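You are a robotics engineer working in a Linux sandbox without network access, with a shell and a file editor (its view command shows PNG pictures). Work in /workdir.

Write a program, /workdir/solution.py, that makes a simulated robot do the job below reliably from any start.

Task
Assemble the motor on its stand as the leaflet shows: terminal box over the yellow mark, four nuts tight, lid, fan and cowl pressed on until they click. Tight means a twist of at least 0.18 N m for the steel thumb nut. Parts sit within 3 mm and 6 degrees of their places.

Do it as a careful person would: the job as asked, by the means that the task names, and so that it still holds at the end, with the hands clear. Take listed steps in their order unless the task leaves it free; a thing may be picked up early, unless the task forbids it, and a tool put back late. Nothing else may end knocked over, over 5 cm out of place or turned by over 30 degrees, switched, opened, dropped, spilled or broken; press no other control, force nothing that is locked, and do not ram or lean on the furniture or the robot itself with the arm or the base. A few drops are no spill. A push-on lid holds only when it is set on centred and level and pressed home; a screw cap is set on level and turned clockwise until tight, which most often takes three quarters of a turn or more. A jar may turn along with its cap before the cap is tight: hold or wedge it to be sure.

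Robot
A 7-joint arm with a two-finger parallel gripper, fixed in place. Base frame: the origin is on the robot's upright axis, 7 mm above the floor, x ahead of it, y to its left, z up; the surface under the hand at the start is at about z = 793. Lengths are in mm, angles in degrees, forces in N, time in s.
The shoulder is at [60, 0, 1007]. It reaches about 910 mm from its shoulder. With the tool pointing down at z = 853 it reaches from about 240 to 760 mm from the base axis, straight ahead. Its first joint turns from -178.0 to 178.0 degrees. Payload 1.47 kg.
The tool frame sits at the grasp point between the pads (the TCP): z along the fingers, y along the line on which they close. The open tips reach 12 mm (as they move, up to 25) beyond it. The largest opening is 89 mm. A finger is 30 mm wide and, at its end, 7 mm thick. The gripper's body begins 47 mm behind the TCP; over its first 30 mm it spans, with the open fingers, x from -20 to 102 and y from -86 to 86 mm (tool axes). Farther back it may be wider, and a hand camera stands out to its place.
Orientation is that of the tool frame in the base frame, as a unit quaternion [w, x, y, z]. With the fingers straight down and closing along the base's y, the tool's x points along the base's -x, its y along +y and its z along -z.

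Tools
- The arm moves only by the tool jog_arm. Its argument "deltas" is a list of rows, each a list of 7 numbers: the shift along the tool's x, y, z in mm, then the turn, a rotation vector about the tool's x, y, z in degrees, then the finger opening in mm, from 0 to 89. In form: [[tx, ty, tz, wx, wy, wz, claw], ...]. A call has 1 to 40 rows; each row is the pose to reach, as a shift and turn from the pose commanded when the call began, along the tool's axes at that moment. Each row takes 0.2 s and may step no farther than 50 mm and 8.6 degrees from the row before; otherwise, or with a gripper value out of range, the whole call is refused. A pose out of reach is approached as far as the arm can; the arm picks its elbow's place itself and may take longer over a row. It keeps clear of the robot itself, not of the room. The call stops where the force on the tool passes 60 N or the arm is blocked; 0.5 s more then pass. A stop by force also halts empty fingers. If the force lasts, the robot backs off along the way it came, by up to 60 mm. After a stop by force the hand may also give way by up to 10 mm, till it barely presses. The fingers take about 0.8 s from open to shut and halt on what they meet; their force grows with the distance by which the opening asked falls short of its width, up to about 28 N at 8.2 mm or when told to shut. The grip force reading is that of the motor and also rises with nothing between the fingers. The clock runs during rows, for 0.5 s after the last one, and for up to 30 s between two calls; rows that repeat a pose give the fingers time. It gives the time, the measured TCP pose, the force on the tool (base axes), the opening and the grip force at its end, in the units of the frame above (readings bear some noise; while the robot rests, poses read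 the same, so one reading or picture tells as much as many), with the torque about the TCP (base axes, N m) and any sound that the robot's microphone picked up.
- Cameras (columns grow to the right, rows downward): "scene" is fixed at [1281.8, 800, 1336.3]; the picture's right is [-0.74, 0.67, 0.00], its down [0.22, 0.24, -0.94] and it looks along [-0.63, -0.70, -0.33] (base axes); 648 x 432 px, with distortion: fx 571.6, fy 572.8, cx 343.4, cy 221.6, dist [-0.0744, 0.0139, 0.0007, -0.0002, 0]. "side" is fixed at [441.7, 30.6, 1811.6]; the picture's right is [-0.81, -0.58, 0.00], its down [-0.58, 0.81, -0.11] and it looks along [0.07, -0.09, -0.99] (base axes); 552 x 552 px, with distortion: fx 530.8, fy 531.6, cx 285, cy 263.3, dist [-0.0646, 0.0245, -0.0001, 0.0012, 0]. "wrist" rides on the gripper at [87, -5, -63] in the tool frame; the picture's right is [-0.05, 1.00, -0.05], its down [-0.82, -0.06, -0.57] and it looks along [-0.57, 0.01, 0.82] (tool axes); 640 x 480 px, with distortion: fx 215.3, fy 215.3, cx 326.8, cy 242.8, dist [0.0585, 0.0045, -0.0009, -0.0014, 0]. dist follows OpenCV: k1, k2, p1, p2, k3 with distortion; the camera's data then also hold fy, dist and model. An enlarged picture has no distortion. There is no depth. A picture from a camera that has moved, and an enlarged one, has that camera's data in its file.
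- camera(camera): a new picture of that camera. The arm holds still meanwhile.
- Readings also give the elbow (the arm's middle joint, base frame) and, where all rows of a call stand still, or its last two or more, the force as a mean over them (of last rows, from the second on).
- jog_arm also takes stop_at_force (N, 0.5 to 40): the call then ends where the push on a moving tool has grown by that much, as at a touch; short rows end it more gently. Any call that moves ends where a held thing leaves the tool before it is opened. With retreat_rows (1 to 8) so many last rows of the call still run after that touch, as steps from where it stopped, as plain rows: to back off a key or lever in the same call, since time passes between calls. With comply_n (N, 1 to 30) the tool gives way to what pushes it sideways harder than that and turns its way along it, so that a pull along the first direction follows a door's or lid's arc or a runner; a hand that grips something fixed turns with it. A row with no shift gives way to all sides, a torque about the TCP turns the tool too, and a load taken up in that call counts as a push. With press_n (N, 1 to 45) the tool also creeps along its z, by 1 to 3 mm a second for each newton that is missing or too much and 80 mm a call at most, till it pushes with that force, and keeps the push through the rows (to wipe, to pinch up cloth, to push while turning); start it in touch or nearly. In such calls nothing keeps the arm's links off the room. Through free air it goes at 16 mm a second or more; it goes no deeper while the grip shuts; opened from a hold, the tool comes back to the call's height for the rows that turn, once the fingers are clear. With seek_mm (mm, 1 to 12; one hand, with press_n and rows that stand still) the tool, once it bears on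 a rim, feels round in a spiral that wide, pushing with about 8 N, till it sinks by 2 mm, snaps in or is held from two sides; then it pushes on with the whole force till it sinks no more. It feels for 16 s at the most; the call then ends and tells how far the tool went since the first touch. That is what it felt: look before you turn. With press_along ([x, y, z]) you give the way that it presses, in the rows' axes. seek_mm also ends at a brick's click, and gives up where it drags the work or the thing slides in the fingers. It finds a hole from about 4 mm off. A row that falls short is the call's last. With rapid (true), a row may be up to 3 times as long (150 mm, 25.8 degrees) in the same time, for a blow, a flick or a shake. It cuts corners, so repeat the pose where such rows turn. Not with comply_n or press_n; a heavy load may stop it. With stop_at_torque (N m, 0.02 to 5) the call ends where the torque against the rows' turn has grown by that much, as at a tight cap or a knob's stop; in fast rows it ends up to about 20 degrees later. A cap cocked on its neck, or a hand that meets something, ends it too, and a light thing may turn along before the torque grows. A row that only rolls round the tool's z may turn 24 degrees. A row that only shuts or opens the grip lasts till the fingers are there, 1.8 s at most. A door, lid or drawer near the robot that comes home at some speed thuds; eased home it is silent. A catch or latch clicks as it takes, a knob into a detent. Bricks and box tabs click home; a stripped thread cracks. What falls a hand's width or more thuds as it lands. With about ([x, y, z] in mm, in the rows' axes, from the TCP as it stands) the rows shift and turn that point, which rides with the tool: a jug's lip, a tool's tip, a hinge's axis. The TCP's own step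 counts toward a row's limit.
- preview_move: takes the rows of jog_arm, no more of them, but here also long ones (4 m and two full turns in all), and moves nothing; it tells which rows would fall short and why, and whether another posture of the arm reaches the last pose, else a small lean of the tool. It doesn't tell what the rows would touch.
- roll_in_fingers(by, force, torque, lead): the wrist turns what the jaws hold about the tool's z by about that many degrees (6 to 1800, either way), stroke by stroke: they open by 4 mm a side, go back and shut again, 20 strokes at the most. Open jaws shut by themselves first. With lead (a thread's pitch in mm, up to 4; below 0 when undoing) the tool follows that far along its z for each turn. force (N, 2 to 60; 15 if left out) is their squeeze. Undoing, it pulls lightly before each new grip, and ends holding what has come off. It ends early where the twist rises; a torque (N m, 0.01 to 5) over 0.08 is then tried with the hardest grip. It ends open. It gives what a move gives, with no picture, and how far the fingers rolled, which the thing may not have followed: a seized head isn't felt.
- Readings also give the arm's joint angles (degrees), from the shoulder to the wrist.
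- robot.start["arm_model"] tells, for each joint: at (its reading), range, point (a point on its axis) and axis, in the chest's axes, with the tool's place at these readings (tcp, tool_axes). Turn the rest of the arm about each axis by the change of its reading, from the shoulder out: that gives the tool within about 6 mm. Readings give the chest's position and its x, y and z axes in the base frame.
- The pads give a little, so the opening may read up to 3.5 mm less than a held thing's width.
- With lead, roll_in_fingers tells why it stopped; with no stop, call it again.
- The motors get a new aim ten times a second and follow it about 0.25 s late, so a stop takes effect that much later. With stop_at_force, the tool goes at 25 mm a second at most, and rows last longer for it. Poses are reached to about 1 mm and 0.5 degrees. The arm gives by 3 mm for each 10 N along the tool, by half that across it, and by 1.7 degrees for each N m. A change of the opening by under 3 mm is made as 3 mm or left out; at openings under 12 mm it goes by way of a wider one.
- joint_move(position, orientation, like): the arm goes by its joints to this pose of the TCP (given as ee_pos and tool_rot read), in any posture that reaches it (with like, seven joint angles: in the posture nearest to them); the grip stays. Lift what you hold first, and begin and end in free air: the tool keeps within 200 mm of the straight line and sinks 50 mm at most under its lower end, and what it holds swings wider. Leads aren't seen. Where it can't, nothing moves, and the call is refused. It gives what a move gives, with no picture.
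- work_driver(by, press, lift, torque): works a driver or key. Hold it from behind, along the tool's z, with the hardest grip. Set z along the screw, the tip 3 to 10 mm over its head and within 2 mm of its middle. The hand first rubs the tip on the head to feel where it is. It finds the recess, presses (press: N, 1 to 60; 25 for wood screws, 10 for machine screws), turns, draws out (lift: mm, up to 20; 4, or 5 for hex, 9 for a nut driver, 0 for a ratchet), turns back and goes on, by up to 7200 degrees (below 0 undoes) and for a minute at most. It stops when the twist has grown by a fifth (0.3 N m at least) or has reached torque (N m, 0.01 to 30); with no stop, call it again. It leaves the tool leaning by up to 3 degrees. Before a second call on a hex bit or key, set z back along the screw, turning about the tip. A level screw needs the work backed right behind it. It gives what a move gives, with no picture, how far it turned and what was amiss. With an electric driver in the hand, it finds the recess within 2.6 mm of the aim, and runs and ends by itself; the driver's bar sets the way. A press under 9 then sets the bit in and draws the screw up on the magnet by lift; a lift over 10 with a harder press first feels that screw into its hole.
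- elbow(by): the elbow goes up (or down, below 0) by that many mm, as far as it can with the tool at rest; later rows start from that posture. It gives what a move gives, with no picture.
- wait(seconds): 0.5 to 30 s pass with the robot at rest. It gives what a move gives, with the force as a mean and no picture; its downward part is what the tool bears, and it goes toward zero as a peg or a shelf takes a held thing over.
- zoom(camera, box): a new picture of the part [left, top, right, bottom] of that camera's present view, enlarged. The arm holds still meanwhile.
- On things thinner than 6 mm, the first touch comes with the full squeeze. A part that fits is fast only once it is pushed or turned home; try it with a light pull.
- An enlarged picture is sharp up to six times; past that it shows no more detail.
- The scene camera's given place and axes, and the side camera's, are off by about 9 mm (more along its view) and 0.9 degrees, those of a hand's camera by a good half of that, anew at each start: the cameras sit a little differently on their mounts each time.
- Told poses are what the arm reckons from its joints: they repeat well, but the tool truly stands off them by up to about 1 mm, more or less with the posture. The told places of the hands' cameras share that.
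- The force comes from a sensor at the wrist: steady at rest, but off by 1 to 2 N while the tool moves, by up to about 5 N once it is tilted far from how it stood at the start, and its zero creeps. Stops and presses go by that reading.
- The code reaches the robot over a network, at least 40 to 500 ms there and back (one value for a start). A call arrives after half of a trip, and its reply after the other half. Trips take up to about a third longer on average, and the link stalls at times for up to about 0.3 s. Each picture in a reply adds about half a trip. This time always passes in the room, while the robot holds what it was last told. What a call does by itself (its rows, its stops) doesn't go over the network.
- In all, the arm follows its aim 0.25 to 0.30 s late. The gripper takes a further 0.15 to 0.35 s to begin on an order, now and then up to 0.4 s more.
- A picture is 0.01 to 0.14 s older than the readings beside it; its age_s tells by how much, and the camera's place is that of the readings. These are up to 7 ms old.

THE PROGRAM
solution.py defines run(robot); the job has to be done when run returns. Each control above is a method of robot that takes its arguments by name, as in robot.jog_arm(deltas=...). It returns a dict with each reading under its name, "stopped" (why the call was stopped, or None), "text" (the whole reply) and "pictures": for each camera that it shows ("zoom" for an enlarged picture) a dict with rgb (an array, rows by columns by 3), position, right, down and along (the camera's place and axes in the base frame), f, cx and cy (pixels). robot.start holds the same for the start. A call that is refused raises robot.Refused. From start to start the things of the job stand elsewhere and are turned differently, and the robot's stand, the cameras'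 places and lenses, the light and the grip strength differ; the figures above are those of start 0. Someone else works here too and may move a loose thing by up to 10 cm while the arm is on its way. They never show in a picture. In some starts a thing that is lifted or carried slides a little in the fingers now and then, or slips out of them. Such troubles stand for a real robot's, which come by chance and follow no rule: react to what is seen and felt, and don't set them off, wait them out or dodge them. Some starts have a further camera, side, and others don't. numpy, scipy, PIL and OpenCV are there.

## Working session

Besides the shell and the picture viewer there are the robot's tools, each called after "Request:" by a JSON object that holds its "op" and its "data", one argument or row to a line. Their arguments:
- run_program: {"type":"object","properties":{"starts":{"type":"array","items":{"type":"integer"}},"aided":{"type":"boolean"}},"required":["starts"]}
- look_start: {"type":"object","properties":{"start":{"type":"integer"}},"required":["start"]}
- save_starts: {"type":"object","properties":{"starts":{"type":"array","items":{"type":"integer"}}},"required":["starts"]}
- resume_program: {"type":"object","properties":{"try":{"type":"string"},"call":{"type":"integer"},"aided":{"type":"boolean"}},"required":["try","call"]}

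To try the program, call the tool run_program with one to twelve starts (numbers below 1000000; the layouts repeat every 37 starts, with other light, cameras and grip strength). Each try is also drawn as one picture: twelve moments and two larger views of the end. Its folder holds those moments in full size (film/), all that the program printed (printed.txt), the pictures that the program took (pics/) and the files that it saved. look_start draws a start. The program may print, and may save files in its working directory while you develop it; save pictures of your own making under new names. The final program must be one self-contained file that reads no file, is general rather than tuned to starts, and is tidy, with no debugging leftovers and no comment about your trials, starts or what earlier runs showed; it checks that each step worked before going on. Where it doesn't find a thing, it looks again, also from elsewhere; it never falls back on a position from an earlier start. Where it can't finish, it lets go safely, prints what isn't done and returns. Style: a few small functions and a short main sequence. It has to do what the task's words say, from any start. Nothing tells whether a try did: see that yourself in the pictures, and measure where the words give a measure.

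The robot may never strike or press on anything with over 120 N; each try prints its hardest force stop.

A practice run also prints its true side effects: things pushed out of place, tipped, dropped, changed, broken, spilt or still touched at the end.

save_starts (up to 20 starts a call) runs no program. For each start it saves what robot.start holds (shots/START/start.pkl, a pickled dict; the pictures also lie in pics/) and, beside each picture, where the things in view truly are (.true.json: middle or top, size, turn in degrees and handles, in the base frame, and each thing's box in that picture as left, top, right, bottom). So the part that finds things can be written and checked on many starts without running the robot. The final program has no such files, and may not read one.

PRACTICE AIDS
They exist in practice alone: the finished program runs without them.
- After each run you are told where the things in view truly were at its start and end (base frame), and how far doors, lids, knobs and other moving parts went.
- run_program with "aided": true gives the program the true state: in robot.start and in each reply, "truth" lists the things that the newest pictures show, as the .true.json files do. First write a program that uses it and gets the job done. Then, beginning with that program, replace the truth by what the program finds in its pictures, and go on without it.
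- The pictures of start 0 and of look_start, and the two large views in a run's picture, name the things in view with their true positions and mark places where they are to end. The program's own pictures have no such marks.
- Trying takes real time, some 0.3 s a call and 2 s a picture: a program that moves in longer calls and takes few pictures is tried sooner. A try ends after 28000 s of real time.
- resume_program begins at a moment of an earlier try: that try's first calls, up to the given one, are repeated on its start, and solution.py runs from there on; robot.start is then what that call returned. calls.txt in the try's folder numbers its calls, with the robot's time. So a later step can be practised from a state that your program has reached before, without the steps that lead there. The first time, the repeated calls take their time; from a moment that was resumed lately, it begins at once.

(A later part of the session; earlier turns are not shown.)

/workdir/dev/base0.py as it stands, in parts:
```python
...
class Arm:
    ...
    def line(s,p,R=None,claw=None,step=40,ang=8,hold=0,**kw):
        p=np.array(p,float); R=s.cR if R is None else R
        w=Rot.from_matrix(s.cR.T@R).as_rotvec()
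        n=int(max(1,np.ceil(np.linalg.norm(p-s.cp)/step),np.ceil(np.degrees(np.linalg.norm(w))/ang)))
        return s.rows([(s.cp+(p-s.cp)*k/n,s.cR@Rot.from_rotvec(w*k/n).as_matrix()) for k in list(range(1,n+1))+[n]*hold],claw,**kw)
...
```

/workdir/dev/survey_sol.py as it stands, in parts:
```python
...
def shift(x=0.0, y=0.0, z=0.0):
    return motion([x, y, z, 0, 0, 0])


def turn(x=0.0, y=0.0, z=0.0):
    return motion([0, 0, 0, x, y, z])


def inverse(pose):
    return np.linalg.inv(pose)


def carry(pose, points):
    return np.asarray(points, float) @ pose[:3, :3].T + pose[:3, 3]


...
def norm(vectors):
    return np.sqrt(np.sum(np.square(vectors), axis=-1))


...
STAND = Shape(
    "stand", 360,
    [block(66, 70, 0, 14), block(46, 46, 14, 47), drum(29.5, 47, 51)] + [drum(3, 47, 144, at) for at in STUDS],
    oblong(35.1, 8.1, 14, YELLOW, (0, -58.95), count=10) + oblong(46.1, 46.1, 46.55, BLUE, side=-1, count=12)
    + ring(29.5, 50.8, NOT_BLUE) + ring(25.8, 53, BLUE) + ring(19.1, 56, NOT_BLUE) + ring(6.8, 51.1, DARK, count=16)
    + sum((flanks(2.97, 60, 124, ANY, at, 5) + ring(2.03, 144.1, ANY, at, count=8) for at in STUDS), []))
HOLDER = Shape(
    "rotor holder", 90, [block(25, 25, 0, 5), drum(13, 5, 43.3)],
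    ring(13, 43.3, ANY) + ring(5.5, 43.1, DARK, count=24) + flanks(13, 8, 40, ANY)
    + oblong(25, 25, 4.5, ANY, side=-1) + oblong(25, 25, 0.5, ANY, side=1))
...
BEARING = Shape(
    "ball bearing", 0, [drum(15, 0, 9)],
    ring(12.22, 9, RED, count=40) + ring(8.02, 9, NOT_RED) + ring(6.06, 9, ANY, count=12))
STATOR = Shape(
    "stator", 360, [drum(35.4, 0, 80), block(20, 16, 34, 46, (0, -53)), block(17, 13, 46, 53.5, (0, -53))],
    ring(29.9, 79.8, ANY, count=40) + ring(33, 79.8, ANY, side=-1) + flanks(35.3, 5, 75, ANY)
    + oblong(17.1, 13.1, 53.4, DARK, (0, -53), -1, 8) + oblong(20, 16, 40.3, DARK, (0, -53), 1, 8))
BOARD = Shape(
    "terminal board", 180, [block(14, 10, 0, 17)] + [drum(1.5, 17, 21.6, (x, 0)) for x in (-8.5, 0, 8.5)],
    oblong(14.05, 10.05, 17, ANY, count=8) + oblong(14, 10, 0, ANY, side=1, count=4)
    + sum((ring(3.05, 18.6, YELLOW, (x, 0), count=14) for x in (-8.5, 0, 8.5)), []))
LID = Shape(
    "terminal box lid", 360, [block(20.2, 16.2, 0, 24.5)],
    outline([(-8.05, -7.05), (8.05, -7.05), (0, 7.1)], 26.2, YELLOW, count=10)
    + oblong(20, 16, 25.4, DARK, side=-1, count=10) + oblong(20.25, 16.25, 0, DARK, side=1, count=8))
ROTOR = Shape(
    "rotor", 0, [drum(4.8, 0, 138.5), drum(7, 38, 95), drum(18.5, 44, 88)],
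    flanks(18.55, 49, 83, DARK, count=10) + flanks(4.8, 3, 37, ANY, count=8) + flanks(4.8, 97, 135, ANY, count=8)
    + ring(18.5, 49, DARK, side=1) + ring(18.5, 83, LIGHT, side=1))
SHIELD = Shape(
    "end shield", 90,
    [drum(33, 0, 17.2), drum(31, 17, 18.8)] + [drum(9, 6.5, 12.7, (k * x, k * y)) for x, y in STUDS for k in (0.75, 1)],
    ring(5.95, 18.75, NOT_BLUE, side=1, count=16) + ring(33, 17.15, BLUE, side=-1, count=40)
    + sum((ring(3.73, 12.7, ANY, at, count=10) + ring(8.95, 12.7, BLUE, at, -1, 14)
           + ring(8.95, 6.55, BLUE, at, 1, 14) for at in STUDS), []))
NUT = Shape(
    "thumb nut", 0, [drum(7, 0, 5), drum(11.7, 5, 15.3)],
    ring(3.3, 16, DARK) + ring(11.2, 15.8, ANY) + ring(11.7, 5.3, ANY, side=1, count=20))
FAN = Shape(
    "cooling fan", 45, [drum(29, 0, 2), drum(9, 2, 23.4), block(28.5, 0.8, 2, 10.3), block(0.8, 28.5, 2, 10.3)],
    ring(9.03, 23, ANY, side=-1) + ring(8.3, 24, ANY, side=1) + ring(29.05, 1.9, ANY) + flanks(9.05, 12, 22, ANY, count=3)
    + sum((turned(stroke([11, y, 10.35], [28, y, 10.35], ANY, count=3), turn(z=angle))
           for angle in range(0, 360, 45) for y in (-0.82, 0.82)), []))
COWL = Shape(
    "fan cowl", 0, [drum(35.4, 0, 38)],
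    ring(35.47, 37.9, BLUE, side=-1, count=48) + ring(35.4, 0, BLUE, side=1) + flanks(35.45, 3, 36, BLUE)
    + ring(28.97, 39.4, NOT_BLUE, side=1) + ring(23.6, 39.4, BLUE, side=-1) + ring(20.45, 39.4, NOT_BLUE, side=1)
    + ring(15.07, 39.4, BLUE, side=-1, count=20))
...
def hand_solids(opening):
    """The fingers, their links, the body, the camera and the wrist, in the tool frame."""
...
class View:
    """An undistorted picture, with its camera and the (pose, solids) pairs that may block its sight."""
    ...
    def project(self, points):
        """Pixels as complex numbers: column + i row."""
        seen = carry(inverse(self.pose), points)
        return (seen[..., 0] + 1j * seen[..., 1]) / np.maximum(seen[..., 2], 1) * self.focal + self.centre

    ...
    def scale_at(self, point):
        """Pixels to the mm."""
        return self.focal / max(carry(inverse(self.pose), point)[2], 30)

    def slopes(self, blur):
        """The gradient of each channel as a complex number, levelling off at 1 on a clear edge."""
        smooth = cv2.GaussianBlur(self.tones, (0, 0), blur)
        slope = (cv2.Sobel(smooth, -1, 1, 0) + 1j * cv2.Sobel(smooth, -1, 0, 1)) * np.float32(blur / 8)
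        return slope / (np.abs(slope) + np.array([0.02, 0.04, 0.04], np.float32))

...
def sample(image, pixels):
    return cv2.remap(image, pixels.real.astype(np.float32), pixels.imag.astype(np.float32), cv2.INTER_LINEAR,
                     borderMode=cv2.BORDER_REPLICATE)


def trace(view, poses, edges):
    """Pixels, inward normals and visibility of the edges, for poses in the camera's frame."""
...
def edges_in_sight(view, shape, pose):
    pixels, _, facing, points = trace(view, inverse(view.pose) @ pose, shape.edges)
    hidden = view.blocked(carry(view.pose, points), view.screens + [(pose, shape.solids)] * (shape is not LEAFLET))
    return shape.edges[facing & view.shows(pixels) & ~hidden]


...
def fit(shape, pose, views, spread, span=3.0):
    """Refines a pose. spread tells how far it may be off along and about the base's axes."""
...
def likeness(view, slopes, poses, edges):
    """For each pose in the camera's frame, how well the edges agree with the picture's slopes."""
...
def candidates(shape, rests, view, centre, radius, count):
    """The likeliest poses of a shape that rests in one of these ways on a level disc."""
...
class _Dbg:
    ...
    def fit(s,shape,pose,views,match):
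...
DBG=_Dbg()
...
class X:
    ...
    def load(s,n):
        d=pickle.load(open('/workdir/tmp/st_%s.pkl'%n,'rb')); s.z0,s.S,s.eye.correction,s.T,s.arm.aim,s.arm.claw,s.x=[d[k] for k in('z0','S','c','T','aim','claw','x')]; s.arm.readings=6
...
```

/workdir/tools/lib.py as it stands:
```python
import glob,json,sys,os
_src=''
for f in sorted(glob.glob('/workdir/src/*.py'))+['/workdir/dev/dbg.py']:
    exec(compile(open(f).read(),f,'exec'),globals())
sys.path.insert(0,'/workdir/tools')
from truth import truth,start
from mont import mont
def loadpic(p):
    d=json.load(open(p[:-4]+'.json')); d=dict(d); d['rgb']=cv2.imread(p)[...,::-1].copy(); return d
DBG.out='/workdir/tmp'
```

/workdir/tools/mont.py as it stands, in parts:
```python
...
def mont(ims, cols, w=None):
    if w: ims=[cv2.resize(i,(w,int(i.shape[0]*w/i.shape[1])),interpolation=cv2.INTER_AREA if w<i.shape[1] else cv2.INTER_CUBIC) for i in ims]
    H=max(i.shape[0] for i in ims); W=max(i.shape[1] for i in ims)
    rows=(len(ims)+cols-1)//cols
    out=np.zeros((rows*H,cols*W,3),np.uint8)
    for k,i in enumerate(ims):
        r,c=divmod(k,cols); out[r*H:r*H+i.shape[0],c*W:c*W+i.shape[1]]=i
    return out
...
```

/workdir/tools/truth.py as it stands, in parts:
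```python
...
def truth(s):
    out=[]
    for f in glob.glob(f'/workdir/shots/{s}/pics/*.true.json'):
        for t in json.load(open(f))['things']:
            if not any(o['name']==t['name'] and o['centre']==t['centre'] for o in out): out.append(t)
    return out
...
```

```bash
cd /workdir && cat dev/exp1.py; tail -45 dev/survey_sol.py; cat tools/truth.py tools/mont.py; python3 -c "
import json;print(json.dumps(json.load(open('shots/29/pics/000_scene.true.json')))[:1500])"
```

```text
NAMES={'ball bearing':BEARING,'stator':STATOR,'rotor':ROTOR,'end shield':SHIELD,'terminal board':BOARD,'steel thumb nut':NUT,'terminal box lid':LID,'cooling fan':FAN,'fan cowl':COWL,'motor stand':STAND}
FLAT=[5,5,0,0,0,5]
class X:
    def __init__(s,robot):
        s.r=Spy(robot); s.arm=Arm(s.r); s.eye=Eye(s.r,s.arm)
    def save(s,n): pickle.dump(dict(z0=s.z0,S=s.S,c=s.eye.correction,T=s.T,aim=s.arm.aim,claw=s.arm.claw,x=getattr(s,'x',None)),open('/workdir/tmp/st_%s.pkl'%n,'wb')); DBG.log('saved',n)
    def load(s,n):
        d=pickle.load(open('/workdir/tmp/st_%s.pkl'%n,'rb')); s.z0,s.S,s.eye.correction,s.T,s.arm.aim,s.arm.claw,s.x=[d[k] for k in('z0','S','c','T','aim','claw','x')]; s.arm.readings=6
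    def go(s,T,h=200): s.arm.follow(s.arm.route(T,s.z0+h))
    def tp(s,n,k=0):
        t=[t for t in s.T if t['name']==n][k]
        if n=='rotor': return shift(*t['centre'])@turn(z=t['yaw']-90)@turn(y=90)@shift(z=-69)
        return shift(*t['centre'][:2],s.z0)@turn(z=t['yaw'])@shift(y=16.8*(n=='stator'))
    def begin(s):
        a=s.arm; s.T=s.r.start['truth']; s.z0=800; S=s.tp('motor stand'); V=[]
        for roll,off in ((0,(-90,0,-260)),(0,(-40,110,-190)),(90,(0,0,-180)),(0,(-40,-110,-190)),(-90,(0,0,-180))):
            s.go(tool_at(S[:3,3],[0,0,roll])@shift(*off))
            V.append(s.eye.view(S[:3,3]+[0,0,80],85))
        s.S,s.eye.correction,m=calibrate(S,V,np.eye(4)); s.z0=s.S[2,3]; print(six_of(s.eye.correction),m)
        a.claw=20; s.go(tool_at([200,290,s.z0+35],[0,0,0])); a.feel([0,0,-15],3,1); dz=a.pose[2,3]-25-s.z0; print('dz',dz)
        s.z0+=dz; s.S[2,3]+=dz; s.eye.correction=inverse(s.eye.mount)@shift(z=-dz)@s.eye.mount@s.eye.correction
    def pick(s,n,k,width,level,yaw=None,off=0):
        a=s.arm; sh=NAMES[n]; P=s.tp(n,k)
        def G(P):
            T=tool_at(P[:3,3],[0,0,yaw[0]]) if isinstance(yaw,list) else P@turn(z=yaw)@DOWN
            return shift(z=level+tip_reach(width))@T@shift(x=off)
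        a.claw=min(89,width+14); s.go(shift(z=60)@G(P))
        s.r.camera(camera='wrist'); t=min([t for t in DBG.truth if t['name']==n],key=lambda t:norm(np.array(t['centre'])-P[:3,3])); old=[t for t in s.T if t['name']==n][k]
        if norm(np.array(t['centre'])-old['centre'])>3:
            print('moved',old,t); old.update(t); P=s.tp(n,k); s.go(shift(z=60)@G(P))
        P,m=fit(sh,P,[s.eye.view(carry(P,sh.middle),sh.radius+12)],FLAT)
        a.move(shift(z=10)@G(P)); a.move(G(P),5); a.grip(0); DBG.log('grip',a.opening,a.force)
        P,m=fit(sh,P,[s.eye.view(carry(P,sh.middle),sh.radius+5)],FLAT); H=inverse(a.pose)@P; print('H',six_of(DOWN@H))
        a.rise(40,20); a.grip(0); DBG.log('lifted',a.opening,a.force,a.torque)
        return H
    def inhand(s,sh,H):
        a=s.arm; P=a.pose@H; v=s.eye.view(carry(P,sh.middle),sh.radius+6)
        P2,m=fit(sh,P,[v],[3,3,3,3,3,3]); print(' slip6',six_of(inverse(P)@P2))
        P2,m=fit(sh,P,[v],[3,3,0,0,0,3]); print(' slip3',six_of(inverse(P)@P2))
    def put(s,sh,H,target,hover,h=200,force=6):
        a=s.arm; T=target@inverse(H); s.go(shift(z=hover)@T,h); s.inhand(sh,H)
        a.feel([0,0,-hover-3],force); a.grip(0); DBG.log('put',sh.name,six_of(inverse(target)@a.pose@H),a.force,a.torque)
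    def check(s,sh,target,screens=()):
        v=s.eye.view(carry(target,sh.middle),sh.radius+10,screens); P,m=fit(sh,target,[v],[2,2,2,2,2,2]); print(' check',six_of(inverse(target)@P),[(t['centre'],t['yaw'],t['tilt'],np.array(t['foot_top_z'])-s.z0) for t in DBG.truth if NAMES.get(t['name']) is sh and norm(np.array(t['centre'])-target[:3,3])<90]); return P
    def spin(s,H,yaw): return turn(z=yaw+heading((DOWN@H)[:3,0]))
        a.claw=20; s.go(tool_at([200,290,s.z0+35],[0,0,0])); a.feel([0,0,-15],3,1); dz=a.pose[2,3]-25-s.z0; print('dz',dz)
        s.z0+=dz; s.S[2,3]+=dz; s.eye.correction=inverse(s.eye.mount)@shift(z=-dz)@s.eye.mount@s.eye.correction
    def pick(s,n,k,width,level,yaw=None,off=0):
        a=s.arm; sh=NAMES[n]; P=s.tp(n,k)
        def G(P):
            T=tool_at(P[:3,3],[0,0,yaw[0]]) if isinstance(yaw,list) else P@turn(z=yaw)@DOWN
            return shift(z=level+tip_reach(width))@T@shift(x=off)
        a.claw=min(89,width+14); s.go(shift(z=60)@G(P))
        s.r.camera(camera='wrist'); t=min([t for t in DBG.truth if t['name']==n],key=lambda t:norm(np.array(t['centre'])-P[:3,3])); old=[t for t in s.T if t['name']==n][k]
        if norm(np.array(t['centre'])-old['centre'])>3:
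            print('moved',old,t); old.update(t); P=s.tp(n,k); s.go(shift(z=60)@G(P))
        P,m=fit(sh,P,[s.eye.view(carry(P,sh.middle),sh.radius+12)],FLAT)
        a.move(shift(z=10)@G(P)); a.move(G(P),5); a.grip(0); DBG.log('grip',a.opening,a.force)
        P,m=fit(sh,P,[s.eye.view(carry(P,sh.middle),sh.radius+5)],FLAT); H=inverse(a.pose)@P; print('H',six_of(DOWN@H))
        a.rise(40,20); a.grip(0); DBG.log('lifted',a.opening,a.force,a.torque)
        return H
    def inhand(s,sh,H):
        a=s.arm; P=a.pose@H; v=s.eye.view(carry(P,sh.middle),sh.radius+6)
        P2,m=fit(sh,P,[v],[3,3,3,3,3,3]); print(' slip6',six_of(inverse(P)@P2))
        P2,m=fit(sh,P,[v],[3,3,0,0,0,3]); print(' slip3',six_of(inverse(P)@P2))
    def put(s,sh,H,target,hover,h=200,force=6):
        a=s.arm; T=target@inverse(H); s.go(shift(z=hover)@T,h); s.inhand(sh,H)
        a.feel([0,0,-hover-3],force); a.grip(0); DBG.log('put',sh.name,six_of(inverse(target)@a.pose@H),a.force,a.torque)
    def check(s,sh,target,screens=()):
        v=s.eye.view(carry(target,sh.middle),sh.radius+10,screens); P,m=fit(sh,target,[v],[2,2,2,2,2,2]); print(' check',six_of(inverse(target)@P),[(t['centre'],t['yaw'],t['tilt'],np.array(t['foot_top_z'])-s.z0) for t in DBG.truth if NAMES.get(t['name']) is sh and norm(np.array(t['centre'])-target[:3,3])<90]); return P
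    def spin(s,H,yaw): return turn(z=yaw+heading((DOWN@H)[:3,0]))


def run(robot):
    DBG.quiet=1; s=X(robot); a=s.arm; e=s.eye; sc=robot.start['pictures']['scene']; D=[]
    def rec(tag,v): D.append(dict(tag=tag,pic=v.picture,pose=a.pose,opening=a.opening)); return v
    g=np.array(sc['position'])+np.array(sc['along'])*(900-sc['position'][2])/sc['along'][2]
    c=SHOULDER*[1,1,0]+carry(turn(z=bearing_of(g)),[550,0,797])
    a.claw=89; a.rise(max(1,1170-a.pose[2,3])); a.settle(e.post(c,470,20))
    v=rec('first',e.view(c,260)); C=candidates(STAND,[np.eye(4)],v,c,400,1)
    S,m=fit(STAND,C[0],[v],[8,8,12,0,0,5],5); V=[v]; s.z0=S[2,3]
    for att,off in (([0,-30,0],(-10,0,-260)),([0,0,0],(-60,110,-200)),([0,0,90],(0,0,-190)),([0,0,0],(-60,-110,-200)),([0,0,-90],(0,0,-190))):
        s.go(within_reach(tool_at(S[:3,3],att)@shift(*off)),210); V.append(rec('cal',e.view(S[:3,3]+[0,0,80],85)))
    S,e.correction,m=calibrate(S,V,np.eye(4)); s.z0=S[2,3]
    T=min([S@turn(z=k)@shift(z=56+tip_reach(28))@DOWN for k in (0,90,180,270)],key=lambda T:abs(posture_of(T)[2]-45))
    touch=0
    F=shift(*S[:3,3])@turn(z=bearing_of(S[:3,3]))
    for x,y in ((-220,0),(-220,-250),(0,-250),(200,-250),(200,0),(200,250),(0,250),(-220,250),(0,0)):
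        p=carry(F,[x,y,0]); s.go(e.post(p,420),340); rec('survey',e.view(p,160))
    pickle.dump(dict(D=D,S=S,c=e.correction,touch=touch,mount=e.mount,truth=robot.start.get('truth'),last=DBG.truth),open('survey.pkl','wb')); print(norm((S[:3,3]-SHOULDER)[:2]).round(),round(m,2),round(time.time()-DBG.t0))
import json,glob,pickle,os,numpy as np
def truth(s):
    out=[]
    for f in glob.glob(f'/workdir/shots/{s}/pics/*.true.json'):
        for t in json.load(open(f))['things']:
            if not any(o['name']==t['name'] and o['centre']==t['centre'] for o in out): out.append(t)
    return out
def start(s): return pickle.load(open(f'/workdir/shots/{s}/start.pkl','rb'))
import sys, cv2, numpy as np
def mont(ims, cols, w=None):
    if w: ims=[cv2.resize(i,(w,int(i.shape[0]*w/i.shape[1])),interpolation=cv2.INTER_AREA if w<i.shape[1] else cv2.INTER_CUBIC) for i in ims]
    H=max(i.shape[0] for i in ims); W=max(i.shape[1] for i in ims)
    rows=(len(ims)+cols-1)//cols
    out=np.zeros((rows*H,cols*W,3),np.uint8)
    for k,i in enumerate(ims):
        r,c=divmod(k,cols); out[r*H:r*H+i.shape[0],c*W:c*W+i.shape[1]]=i
    return out
if __name__=='__main__':
    out,cols,w=sys.argv[1],int(sys.argv[2]),int(sys.argv[3])
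    ims=[]
    for f in sys.argv[4:]:
        i=cv2.imread(f); cv2.putText(i,f.replace('runs/','').replace('pics/','')[-30:],(3,14),0,0.5,(0,255,255),1); ims.append(i)
    cv2.imwrite(out,mont(ims,cols,w or None))
{"time_s": 0.0, "things": [{"name": "ball bearing", "centre": [447.0, 301.0, 806.0], "size": [30.0, 30.0, 9.0], "yaw": 20.0, "tilt": 0, "foot_top_z": [801.0, 810.0], "box": [344, 265, 361, 277]}, {"name": "ball bearing", "centre": [432.0, 607.0, 806.0], "size": [30.0, 30.0, 9.0], "yaw": -21.0, "tilt": 0, "foot_top_z": [801.0, 810.0], "box": [214, 353, 239, 373]}, {"name": "stator", "centre": [567.0, 546.0, 841.0], "size": [71.0, 105.0, 80.0], "yaw": 5.0, "tilt": 0, "foot_top_z": [801.0, 881.0], "box": [154, 258, 225, 330]}, {"name": "rotor", "centre": [625.0, 193.0, 849.0], "size": [37.0, 37.0, 138.0], "yaw": -136.0, "tilt": 55, "foot_top_z": [788.0, 910.0], "box": [301, 199, 319, 222]}, {"name": "end shield", "centre": [509.0, 82.0, 811.0], "size": [92.0, 92.0, 19.0], "yaw": 162.0, "tilt": 0, "foot_top_z": [801.0, 820.0], "box": [355, 214, 413, 237]}, {"name": "terminal board", "centre": [678.0, 402.0, 812.0], "size": [28.0, 20.0, 22.0], "yaw": -15.0, "tilt": 0, "foot_top_z": [801.0, 823.0], "box": [206, 249, 224, 263]}, {"name": "steel thumb nut", "centre": [473.0, 435.0, 809.0], "size": [24.0, 24.0, 16.0], "yaw": -15.0, "tilt": 0, "foot_top_z": [801.0, 817.0], "box": [283, 289, 298, 303]}, {"name": "steel thumb nut", "centre": [782.0, 396.0, 809.0], "size": [24.0, 24.0, 16.0], "yaw": -162.0, "tilt": 0, "foot_top_z": [801.0, 817.0], "box": [175, 238, 188, 249]}, {"name": "steel thumb nut", "centre": [640.0, 434.0, 809.0], "size": [24.0, 24.0, 16.0], "yaw": -2.0, "tilt": 0, 
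```

View /workdir/start0/pics/000_side.png

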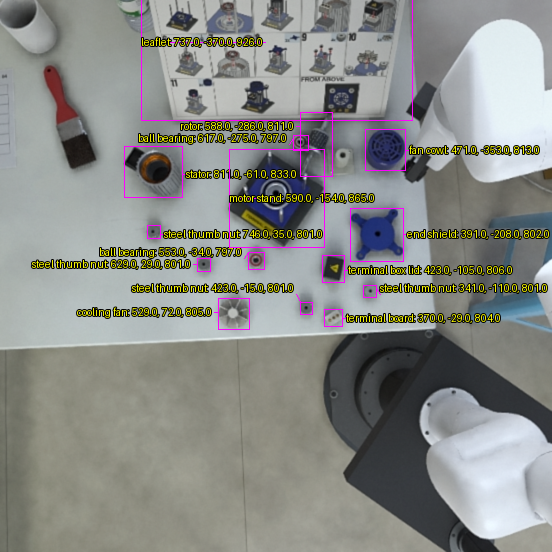

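```bash
cd /workdir && cat > tools/sv.py <<'E'
exec(open('/workdir/tools/lib.py').read())
SV={int(p.split('start')[1].split('/')[0]):p for p in glob.glob('/workdir/runs/01[56]_start*/survey.pkl')}
NAMES={'ball bearing':BEARING,'stator':STATOR,'rotor':ROTOR,'end shield':SHIELD,'terminal board':BOARD,'steel thumb nut':NUT,'terminal box lid':LID,'cooling fan':FAN,'fan cowl':COWL,'motor stand':STAND}
def load(s):
    d=pickle.load(open(SV[s],'rb'))
    d['V']=[View(x['pic'],d['c'],[(x['pose'],hand_solids(x['opening'])[:13])]) for x in d['D']]
    d['SV']=[v for v,x in zip(d['V'],d['D']) if x['tag']=='survey']
    d['T']=truth(s)
    return d
E
python3 - <<'E'
exec(open('/workdir/tools/sv.py').read())
d=load(29)
cv2.imwrite('/workdir/tmp/a.jpg',mont([v.picture['rgb'][...,::-1] for v in d['SV']],3,560))
print([round(v.focal) for v in d['SV']])
E
```

```text
[564, 564, 564, 566, 566, 570, 564, 566, 564]
```

View /workdir/tmp/a.jpg

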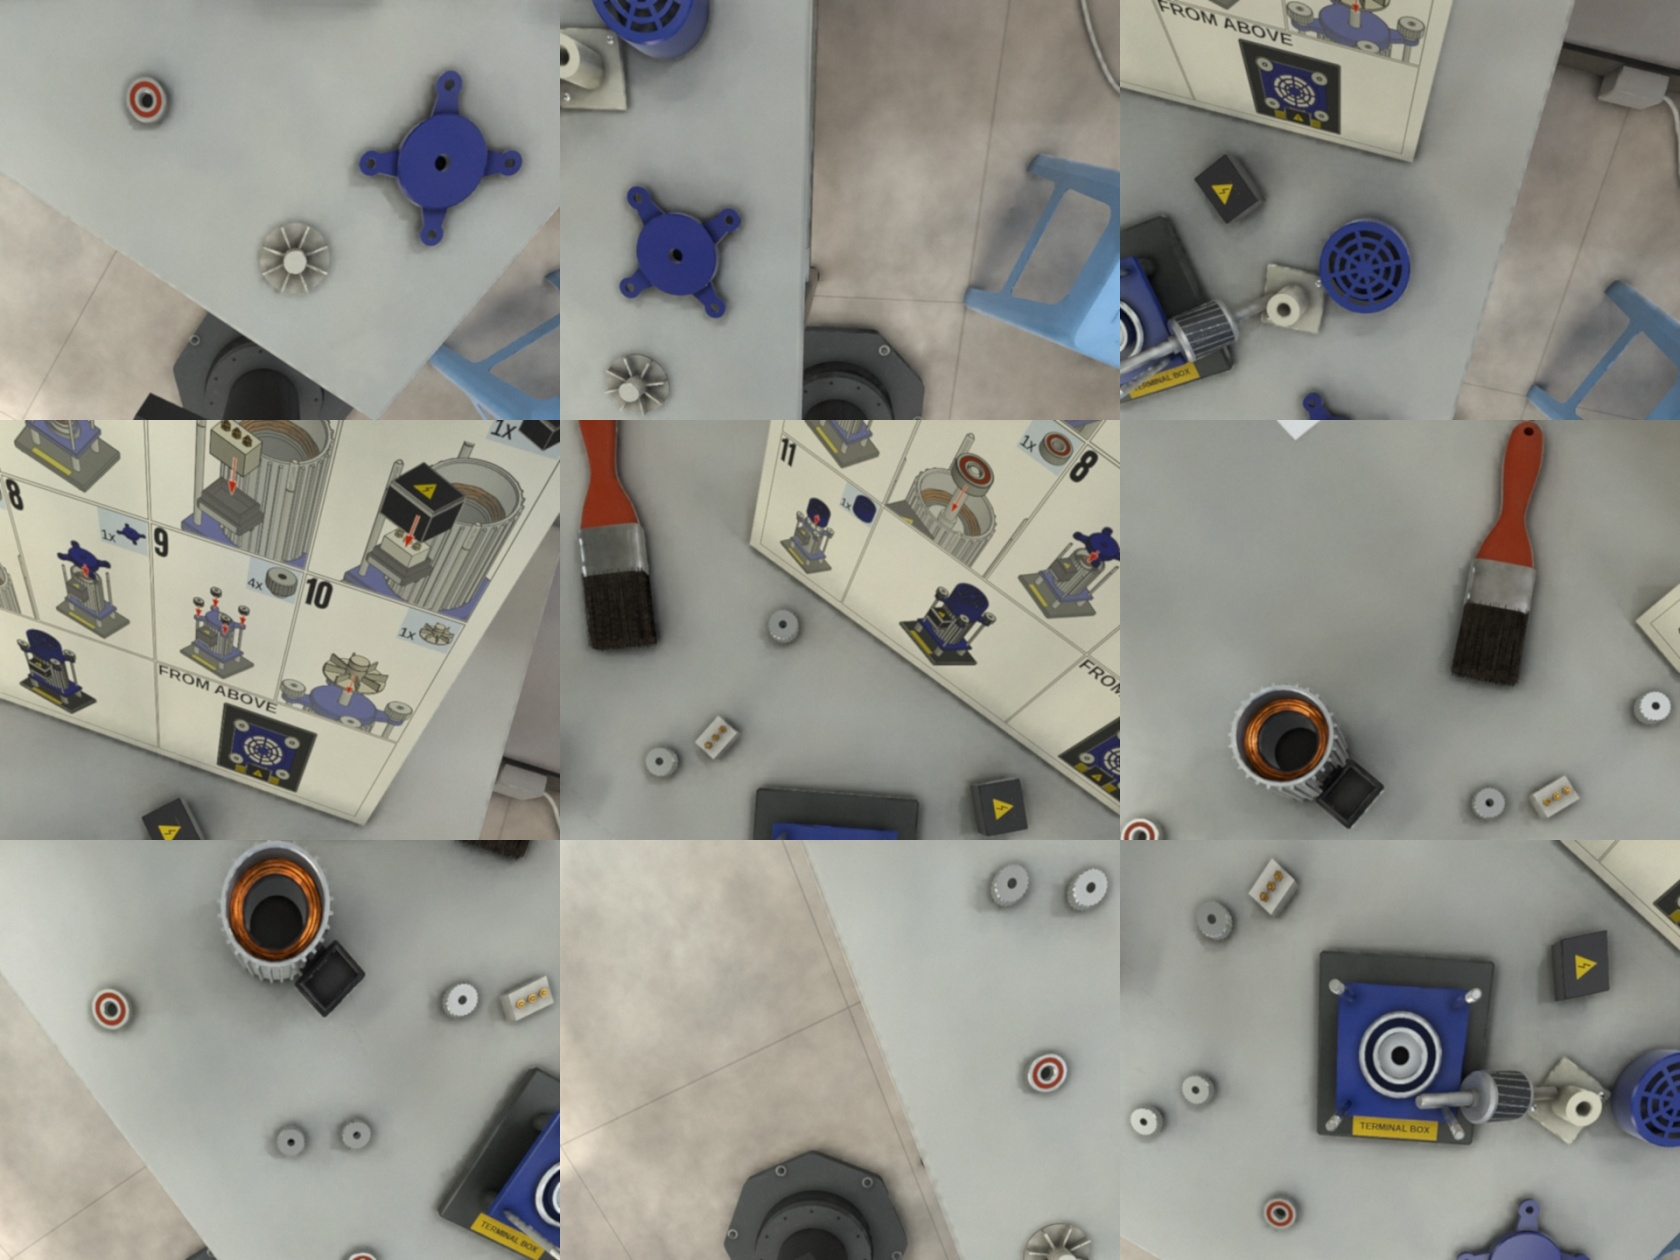

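```bash
cd /workdir && cat > tools/det1.py <<'E'
exec(open('/workdir/tools/sv.py').read())
DBG.quiet=1
import multiprocessing as mp
cv2.setNumThreads(1)
def ground(v,z):
    r=v.pose[:3,:3]@np.r_[(320-v.centre.real)/v.focal,(240-v.centre.imag)/v.focal,1]
    return v.pose[:3,3]+r*(z-v.pose[2,3])/r[2]
def job(s):
    d=load(s); z0=d['S'][2,3]; out=[]
    for n,sh in list(NAMES.items())[:-1]+[('holder',HOLDER)]:
        t0=time.time()
        rests=[shift(z=18.5)@turn(y=90)@shift(z=-69)] if sh is ROTOR else [np.eye(4)]
        for k,v in enumerate(d['SV']):
            C=candidates(sh,rests,v,ground(v,z0),400,6 if sh is NUT else 3); sc=DBG.scores
            for P,c in zip(C,sc):
                P,m=fit(sh,P,[v],[4,4,1.5,0,0,8],3)
                mid=carry(P,sh.middle+([0,-16.8,0] if sh is STATOR else np.zeros(3)))
                e=min([norm((mid-t['centre'])[:2]) for t in d['T'] if t['name']==n] or [abs(norm((mid-d['S'][:3,3])[:2])-135)/4])
                l=likeness(v,v.slopes(0.9),(inverse(v.pose)@P)[None],sh.edges)[0]
                out.append(dict(s=s,n=n,k=k,P=P,c=c,m=m,l=l,e=e))
        out.append(dict(s=s,n=n,t=time.time()-t0))
    return out
if __name__=='__main__':
    R=sum(mp.Pool(2).map(job,[29,31,8,3,6,7]),[])
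    pickle.dump(R,open('/workdir/tmp/det1.pkl','wb'))
    for n in dict.fromkeys(r['n'] for r in R):
        A=[r for r in R if r['n']==n and 'e' in r]
        tp=[r for r in A if r['e']<5]; fp=[r for r in A if r['e']>=5]
        print(n,'t %.1f'%np.mean([r['t'] for r in R if r['n']==n and 't' in r]),len(tp),len(fp))
        for key in 'cml':
            print('   ',key,'tp',np.percentile([r[key] for r in tp],[0,10,25,50,100]) if tp else '','fp',np.percentile([r[key] for r in fp],[50,90,97,100]) if fp else '')
E
time OMP_NUM_THREADS=1 python3 tools/det1.py
```

```text
ball bearing t 0.9 38 16
    c tp [0.25 0.36 0.55 0.65 0.71] fp [0.13 0.23 0.26 0.27]
    m tp [0.37 0.39 0.46 0.52 0.69] fp [0.22 0.31 0.32 0.33]
    l tp [0.2  0.31 0.5  0.61 0.68] fp [0.13 0.2  0.21 0.21]
stator t 4.7 12 150
    c tp [0.35 0.41 0.54 0.63 0.77] fp [0.36 0.54 0.57 0.6 ]
    m tp [0.33 0.41 0.53 0.66 0.81] fp [0.31 0.49 0.66 0.74]
    l tp [0.28 0.34 0.49 0.55 0.71] fp [0.23 0.38 0.51 0.53]
rotor t 4.4 2 160
    c tp [0.51 0.52 0.53 0.55 0.58] fp [0.27 0.37 0.45 0.61]
    m tp [0.62 0.62 0.62 0.63 0.63] fp [0.27 0.39 0.46 0.71]
    l tp [0.45 0.46 0.47 0.5  0.56] fp [0.18 0.26 0.35 0.59]
end shield t 1.7 20 30
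    c tp [0.12 0.2  0.3  0.41 0.5 ] fp [0.17 0.19 0.2  0.2 ]
    m tp [0.2  0.43 0.46 0.51 0.64] fp [0.21 0.35 0.46 0.49]
    l tp [0.1  0.22 0.33 0.39 0.44] fp [0.16 0.18 0.19 0.21]
terminal board t 5.9 26 136
    c tp [0.33 0.37 0.51 0.57 0.69] fp [0.25 0.31 0.36 0.43]
    m tp [0.42 0.43 0.53 0.58 0.81] fp [0.34 0.41 0.47 0.53]
    l tp [0.51 0.52 0.59 0.63 0.7 ] fp [0.24 0.3  0.34 0.43]
steel thumb nut t 2.7 70 254
    c tp [0.46 0.55 0.59 0.66 0.82] fp [0.42 0.64 0.75 0.8 ]
    m tp [0.4  0.43 0.49 0.54 0.75] fp [0.45 0.57 0.61 0.77]
    l tp [0.41 0.54 0.57 0.63 0.81] fp [0.34 0.59 0.7  0.77]
terminal box lid t 12.1 41 121
    c tp [0.24 0.33 0.34 0.38 0.74] fp [0.22 0.32 0.35 0.38]
    m tp [0.28 0.39 0.44 0.53 0.8 ] fp [0.31 0.42 0.49 1.  ]
    l tp [0.21 0.27 0.3  0.37 0.71] fp [0.2  0.29 0.33 0.35]
cooling fan t 4.5 17 145
    c tp [0.3  0.36 0.51 0.55 0.65] fp [0.26 0.31 0.37 0.39]
    m tp [0.5  0.58 0.62 0.67 0.87] fp [0.35 0.43 0.47 0.51]
    l tp [0.28 0.41 0.5  0.56 0.68] fp [0.24 0.28 0.35 0.37]
fan cowl t 1.1 13 0
    c tp [0.19 0.23 0.39 0.44 0.55] fp 
    m tp [0.42 0.46 0.49 0.5  0.62] fp 
    l tp [0.15 0.19 0.32 0.38 0.54] fp 
holder t 3.1 32 130
    c tp [0.29 0.33 0.36 0.4  0.73] fp [0.45 0.65 0.69 0.76]
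    m tp [0.23 0.28 0.3  0.35 0.78] fp [0.37 0.75 0.82 0.87]
    l tp [0.17 0.26 0.29 0.38 0.7 ] fp [0.4  0.63 0.69 0.72]
real	2m5.280s
user	3m58.444s
sys	0m7.553s
```

```bash
cd /workdir && cat >> tools/sv.py <<'E'
def crop(v,sh,P,txt='',size=150):
    u=v.project(carry(P,sh.middle)); h=(sh.radius+6)*v.scale_at(carry(P,sh.middle)); k=size/2/h
    M=np.array([[k,0,size/2-k*u.real],[0,k,size/2-k*u.imag]])
    im=cv2.warpAffine(v.picture['rgb'][...,::-1],M,(size,size),flags=cv2.INTER_CUBIC)
    e=edges_in_sight(v,sh,P)
    if len(e):
        for w in (trace(v,inverse(v.pose)@P,e)[0]-u)*k+size/2*(1+1j): cv2.circle(im,(int(w.real*16),int(w.imag*16)),8,(0,255,0),-1,cv2.LINE_AA,4)
    cv2.putText(im,txt,(2,11),0,0.38,(0,255,255),1,cv2.LINE_AA); return im
E
python3 - <<'E'
exec(open('/workdir/tools/sv.py').read())
R=pickle.load(open('/workdir/tmp/det1.pkl','rb')); D={s:load(s) for s in [29,31,8,3,6,7]}
ims=[]
for n,sh in list(NAMES.items())[:-1]+[('holder',HOLDER)]:
    if n in('ball bearing','fan cowl'): continue
    A=[r for r in R if r['n']==n and 'e' in r]
    fp=sorted([r for r in A if r['e']>=5],key=lambda r:-r['l'])
    fp=fp[:30:3] if n in('steel thumb nut','holder','stator') else fp[:10]
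    ims+=[crop(D[r['s']]['SV'][r['k']],sh,r['P'],'%d l%.2f m%.2f e%d'%(r['s'],r['l'],r['m'],r['e']),170) for r in fp]
cv2.imwrite('/workdir/tmp/a.jpg',mont(ims,10))
E
```

```text
(no output)
```

View /workdir/tmp/a.jpg

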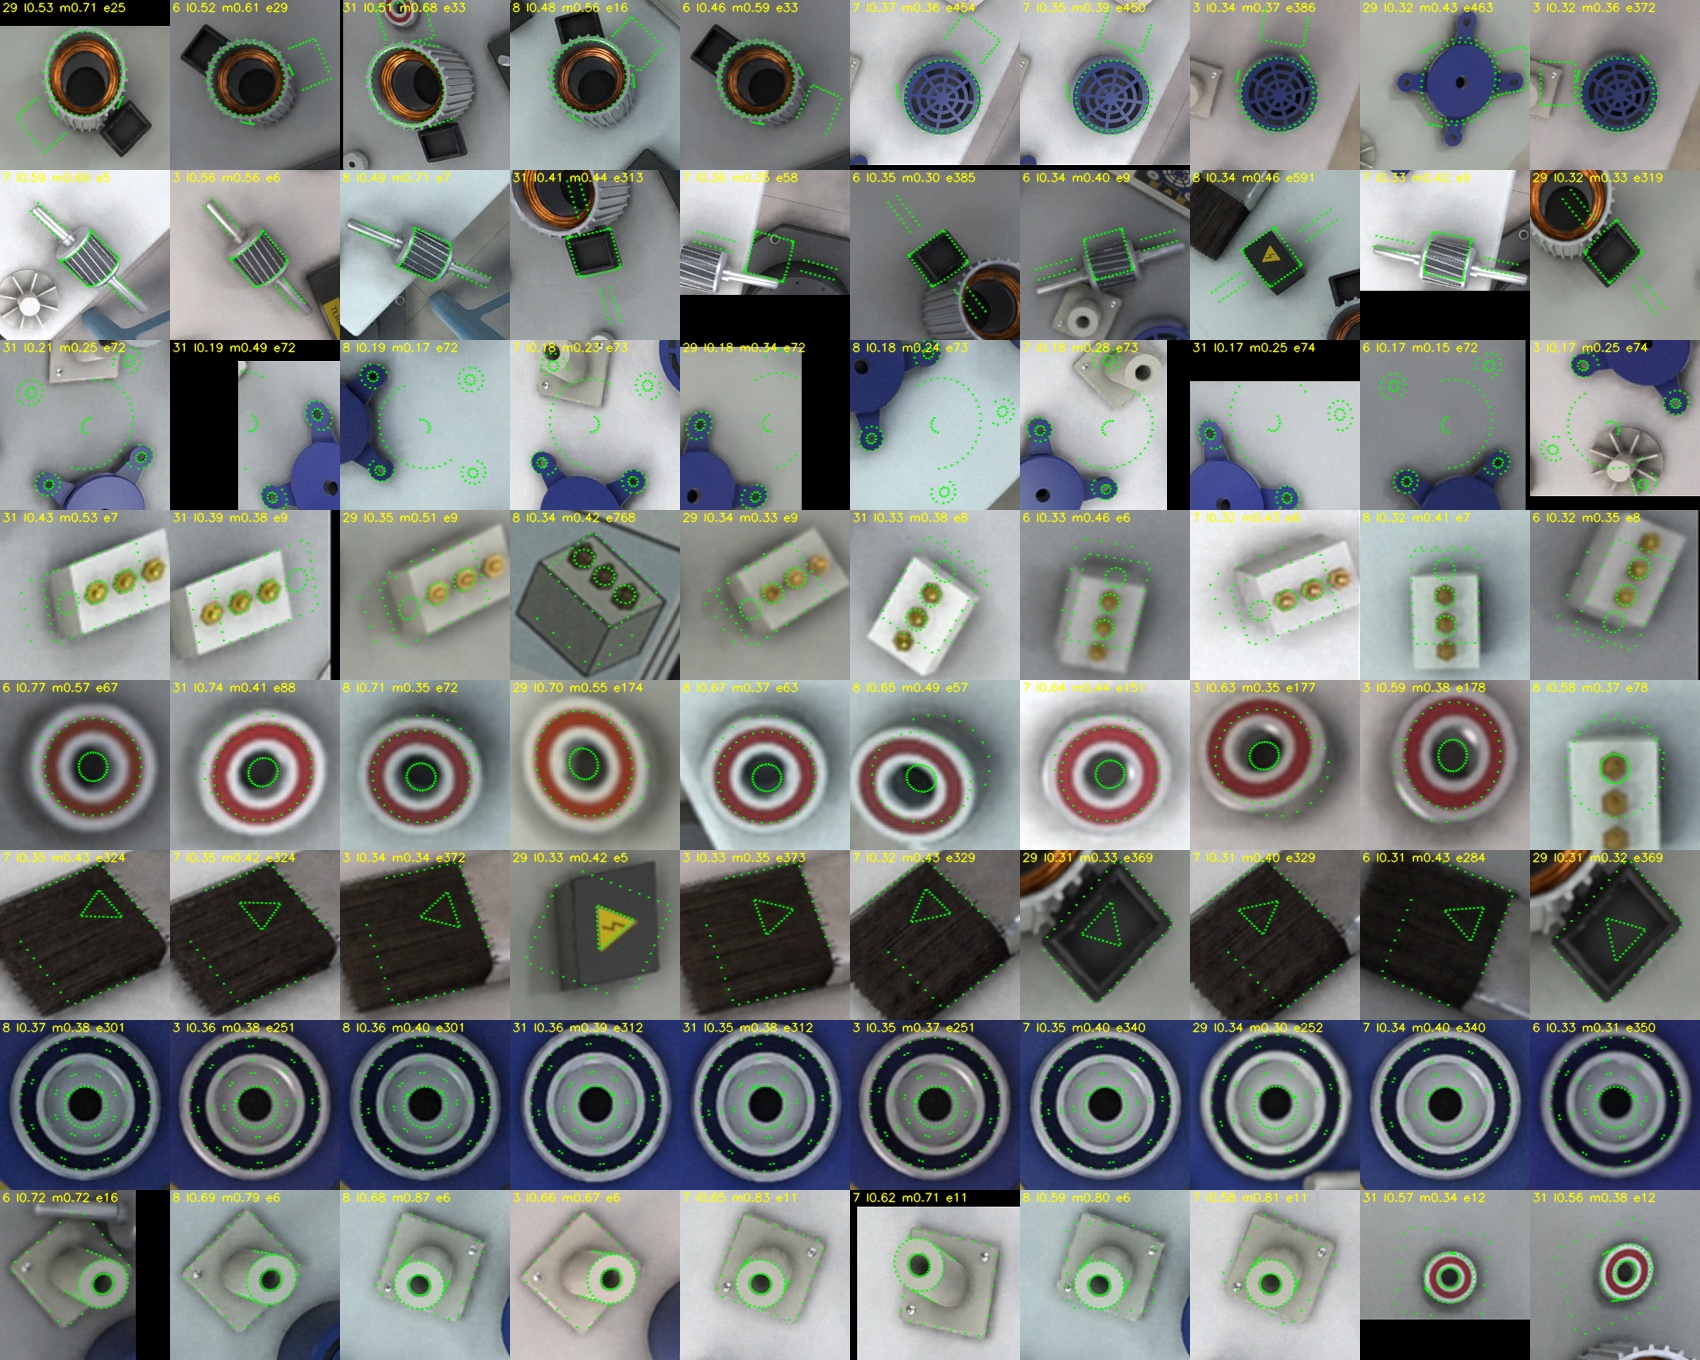

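```bash
cd /workdir && cat >> tools/sv.py <<'E'
def ortho(v,P,hx,hy,k=4,tick=10):
    X,Y=np.meshgrid(np.arange(-hx*k,hx*k)/k,-np.arange(-hy*k,hy*k)/k)
    u=v.project(carry(P,np.stack([X,Y,0*X],-1))); im=sample(v.picture['rgb'][...,::-1].copy(),u)
    for x in range(-hx//tick*tick,hx+1,tick):
        cv2.line(im,(int((x+hx)*k),0),(int((x+hx)*k),6),(0,255,255)); 
        if x%(2*tick)==0: cv2.putText(im,str(x),(int((x+hx)*k)-8,18),0,0.35,(0,255,255),1)
    for y in range(-hy//tick*tick,hy+1,tick):
        cv2.line(im,(0,int((hy-y)*k)),(6,int((hy-y)*k)),(0,255,255)); cv2.putText(im,str(y),(8,int((hy-y)*k)+4),0,0.35,(0,255,255),1)
    return im
E
python3 - <<'E'
exec(open('/workdir/tools/sv.py').read())
ims=[]
for s in (29,8,3):
    d=load(s); t=[t for t in d['T'] if 'brush' in t['name']][0]; print(t)
    P=shift(*t['centre'][:2],d['S'][2,3]+13)@turn(z=t['yaw'])
    v=min(d['SV'],key=lambda v:abs(v.project(P[:3,3])-(320+240j)))
    ims.append(ortho(v,P,125,35))
cv2.imwrite('/workdir/tmp/a.jpg',mont(ims,1))
print(sorted((s,[t['tilt'] for t in truth(s) if t['name']=='rotor']) for s in range(37)))
E
ls runs/010*/fit | head -50
```

```text
001_0_c15.jpg
002_0_c16.jpgTraceback (most recent call last):
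  File "<stdin>", line 4, in <module>
IndexError: list index out of range
```

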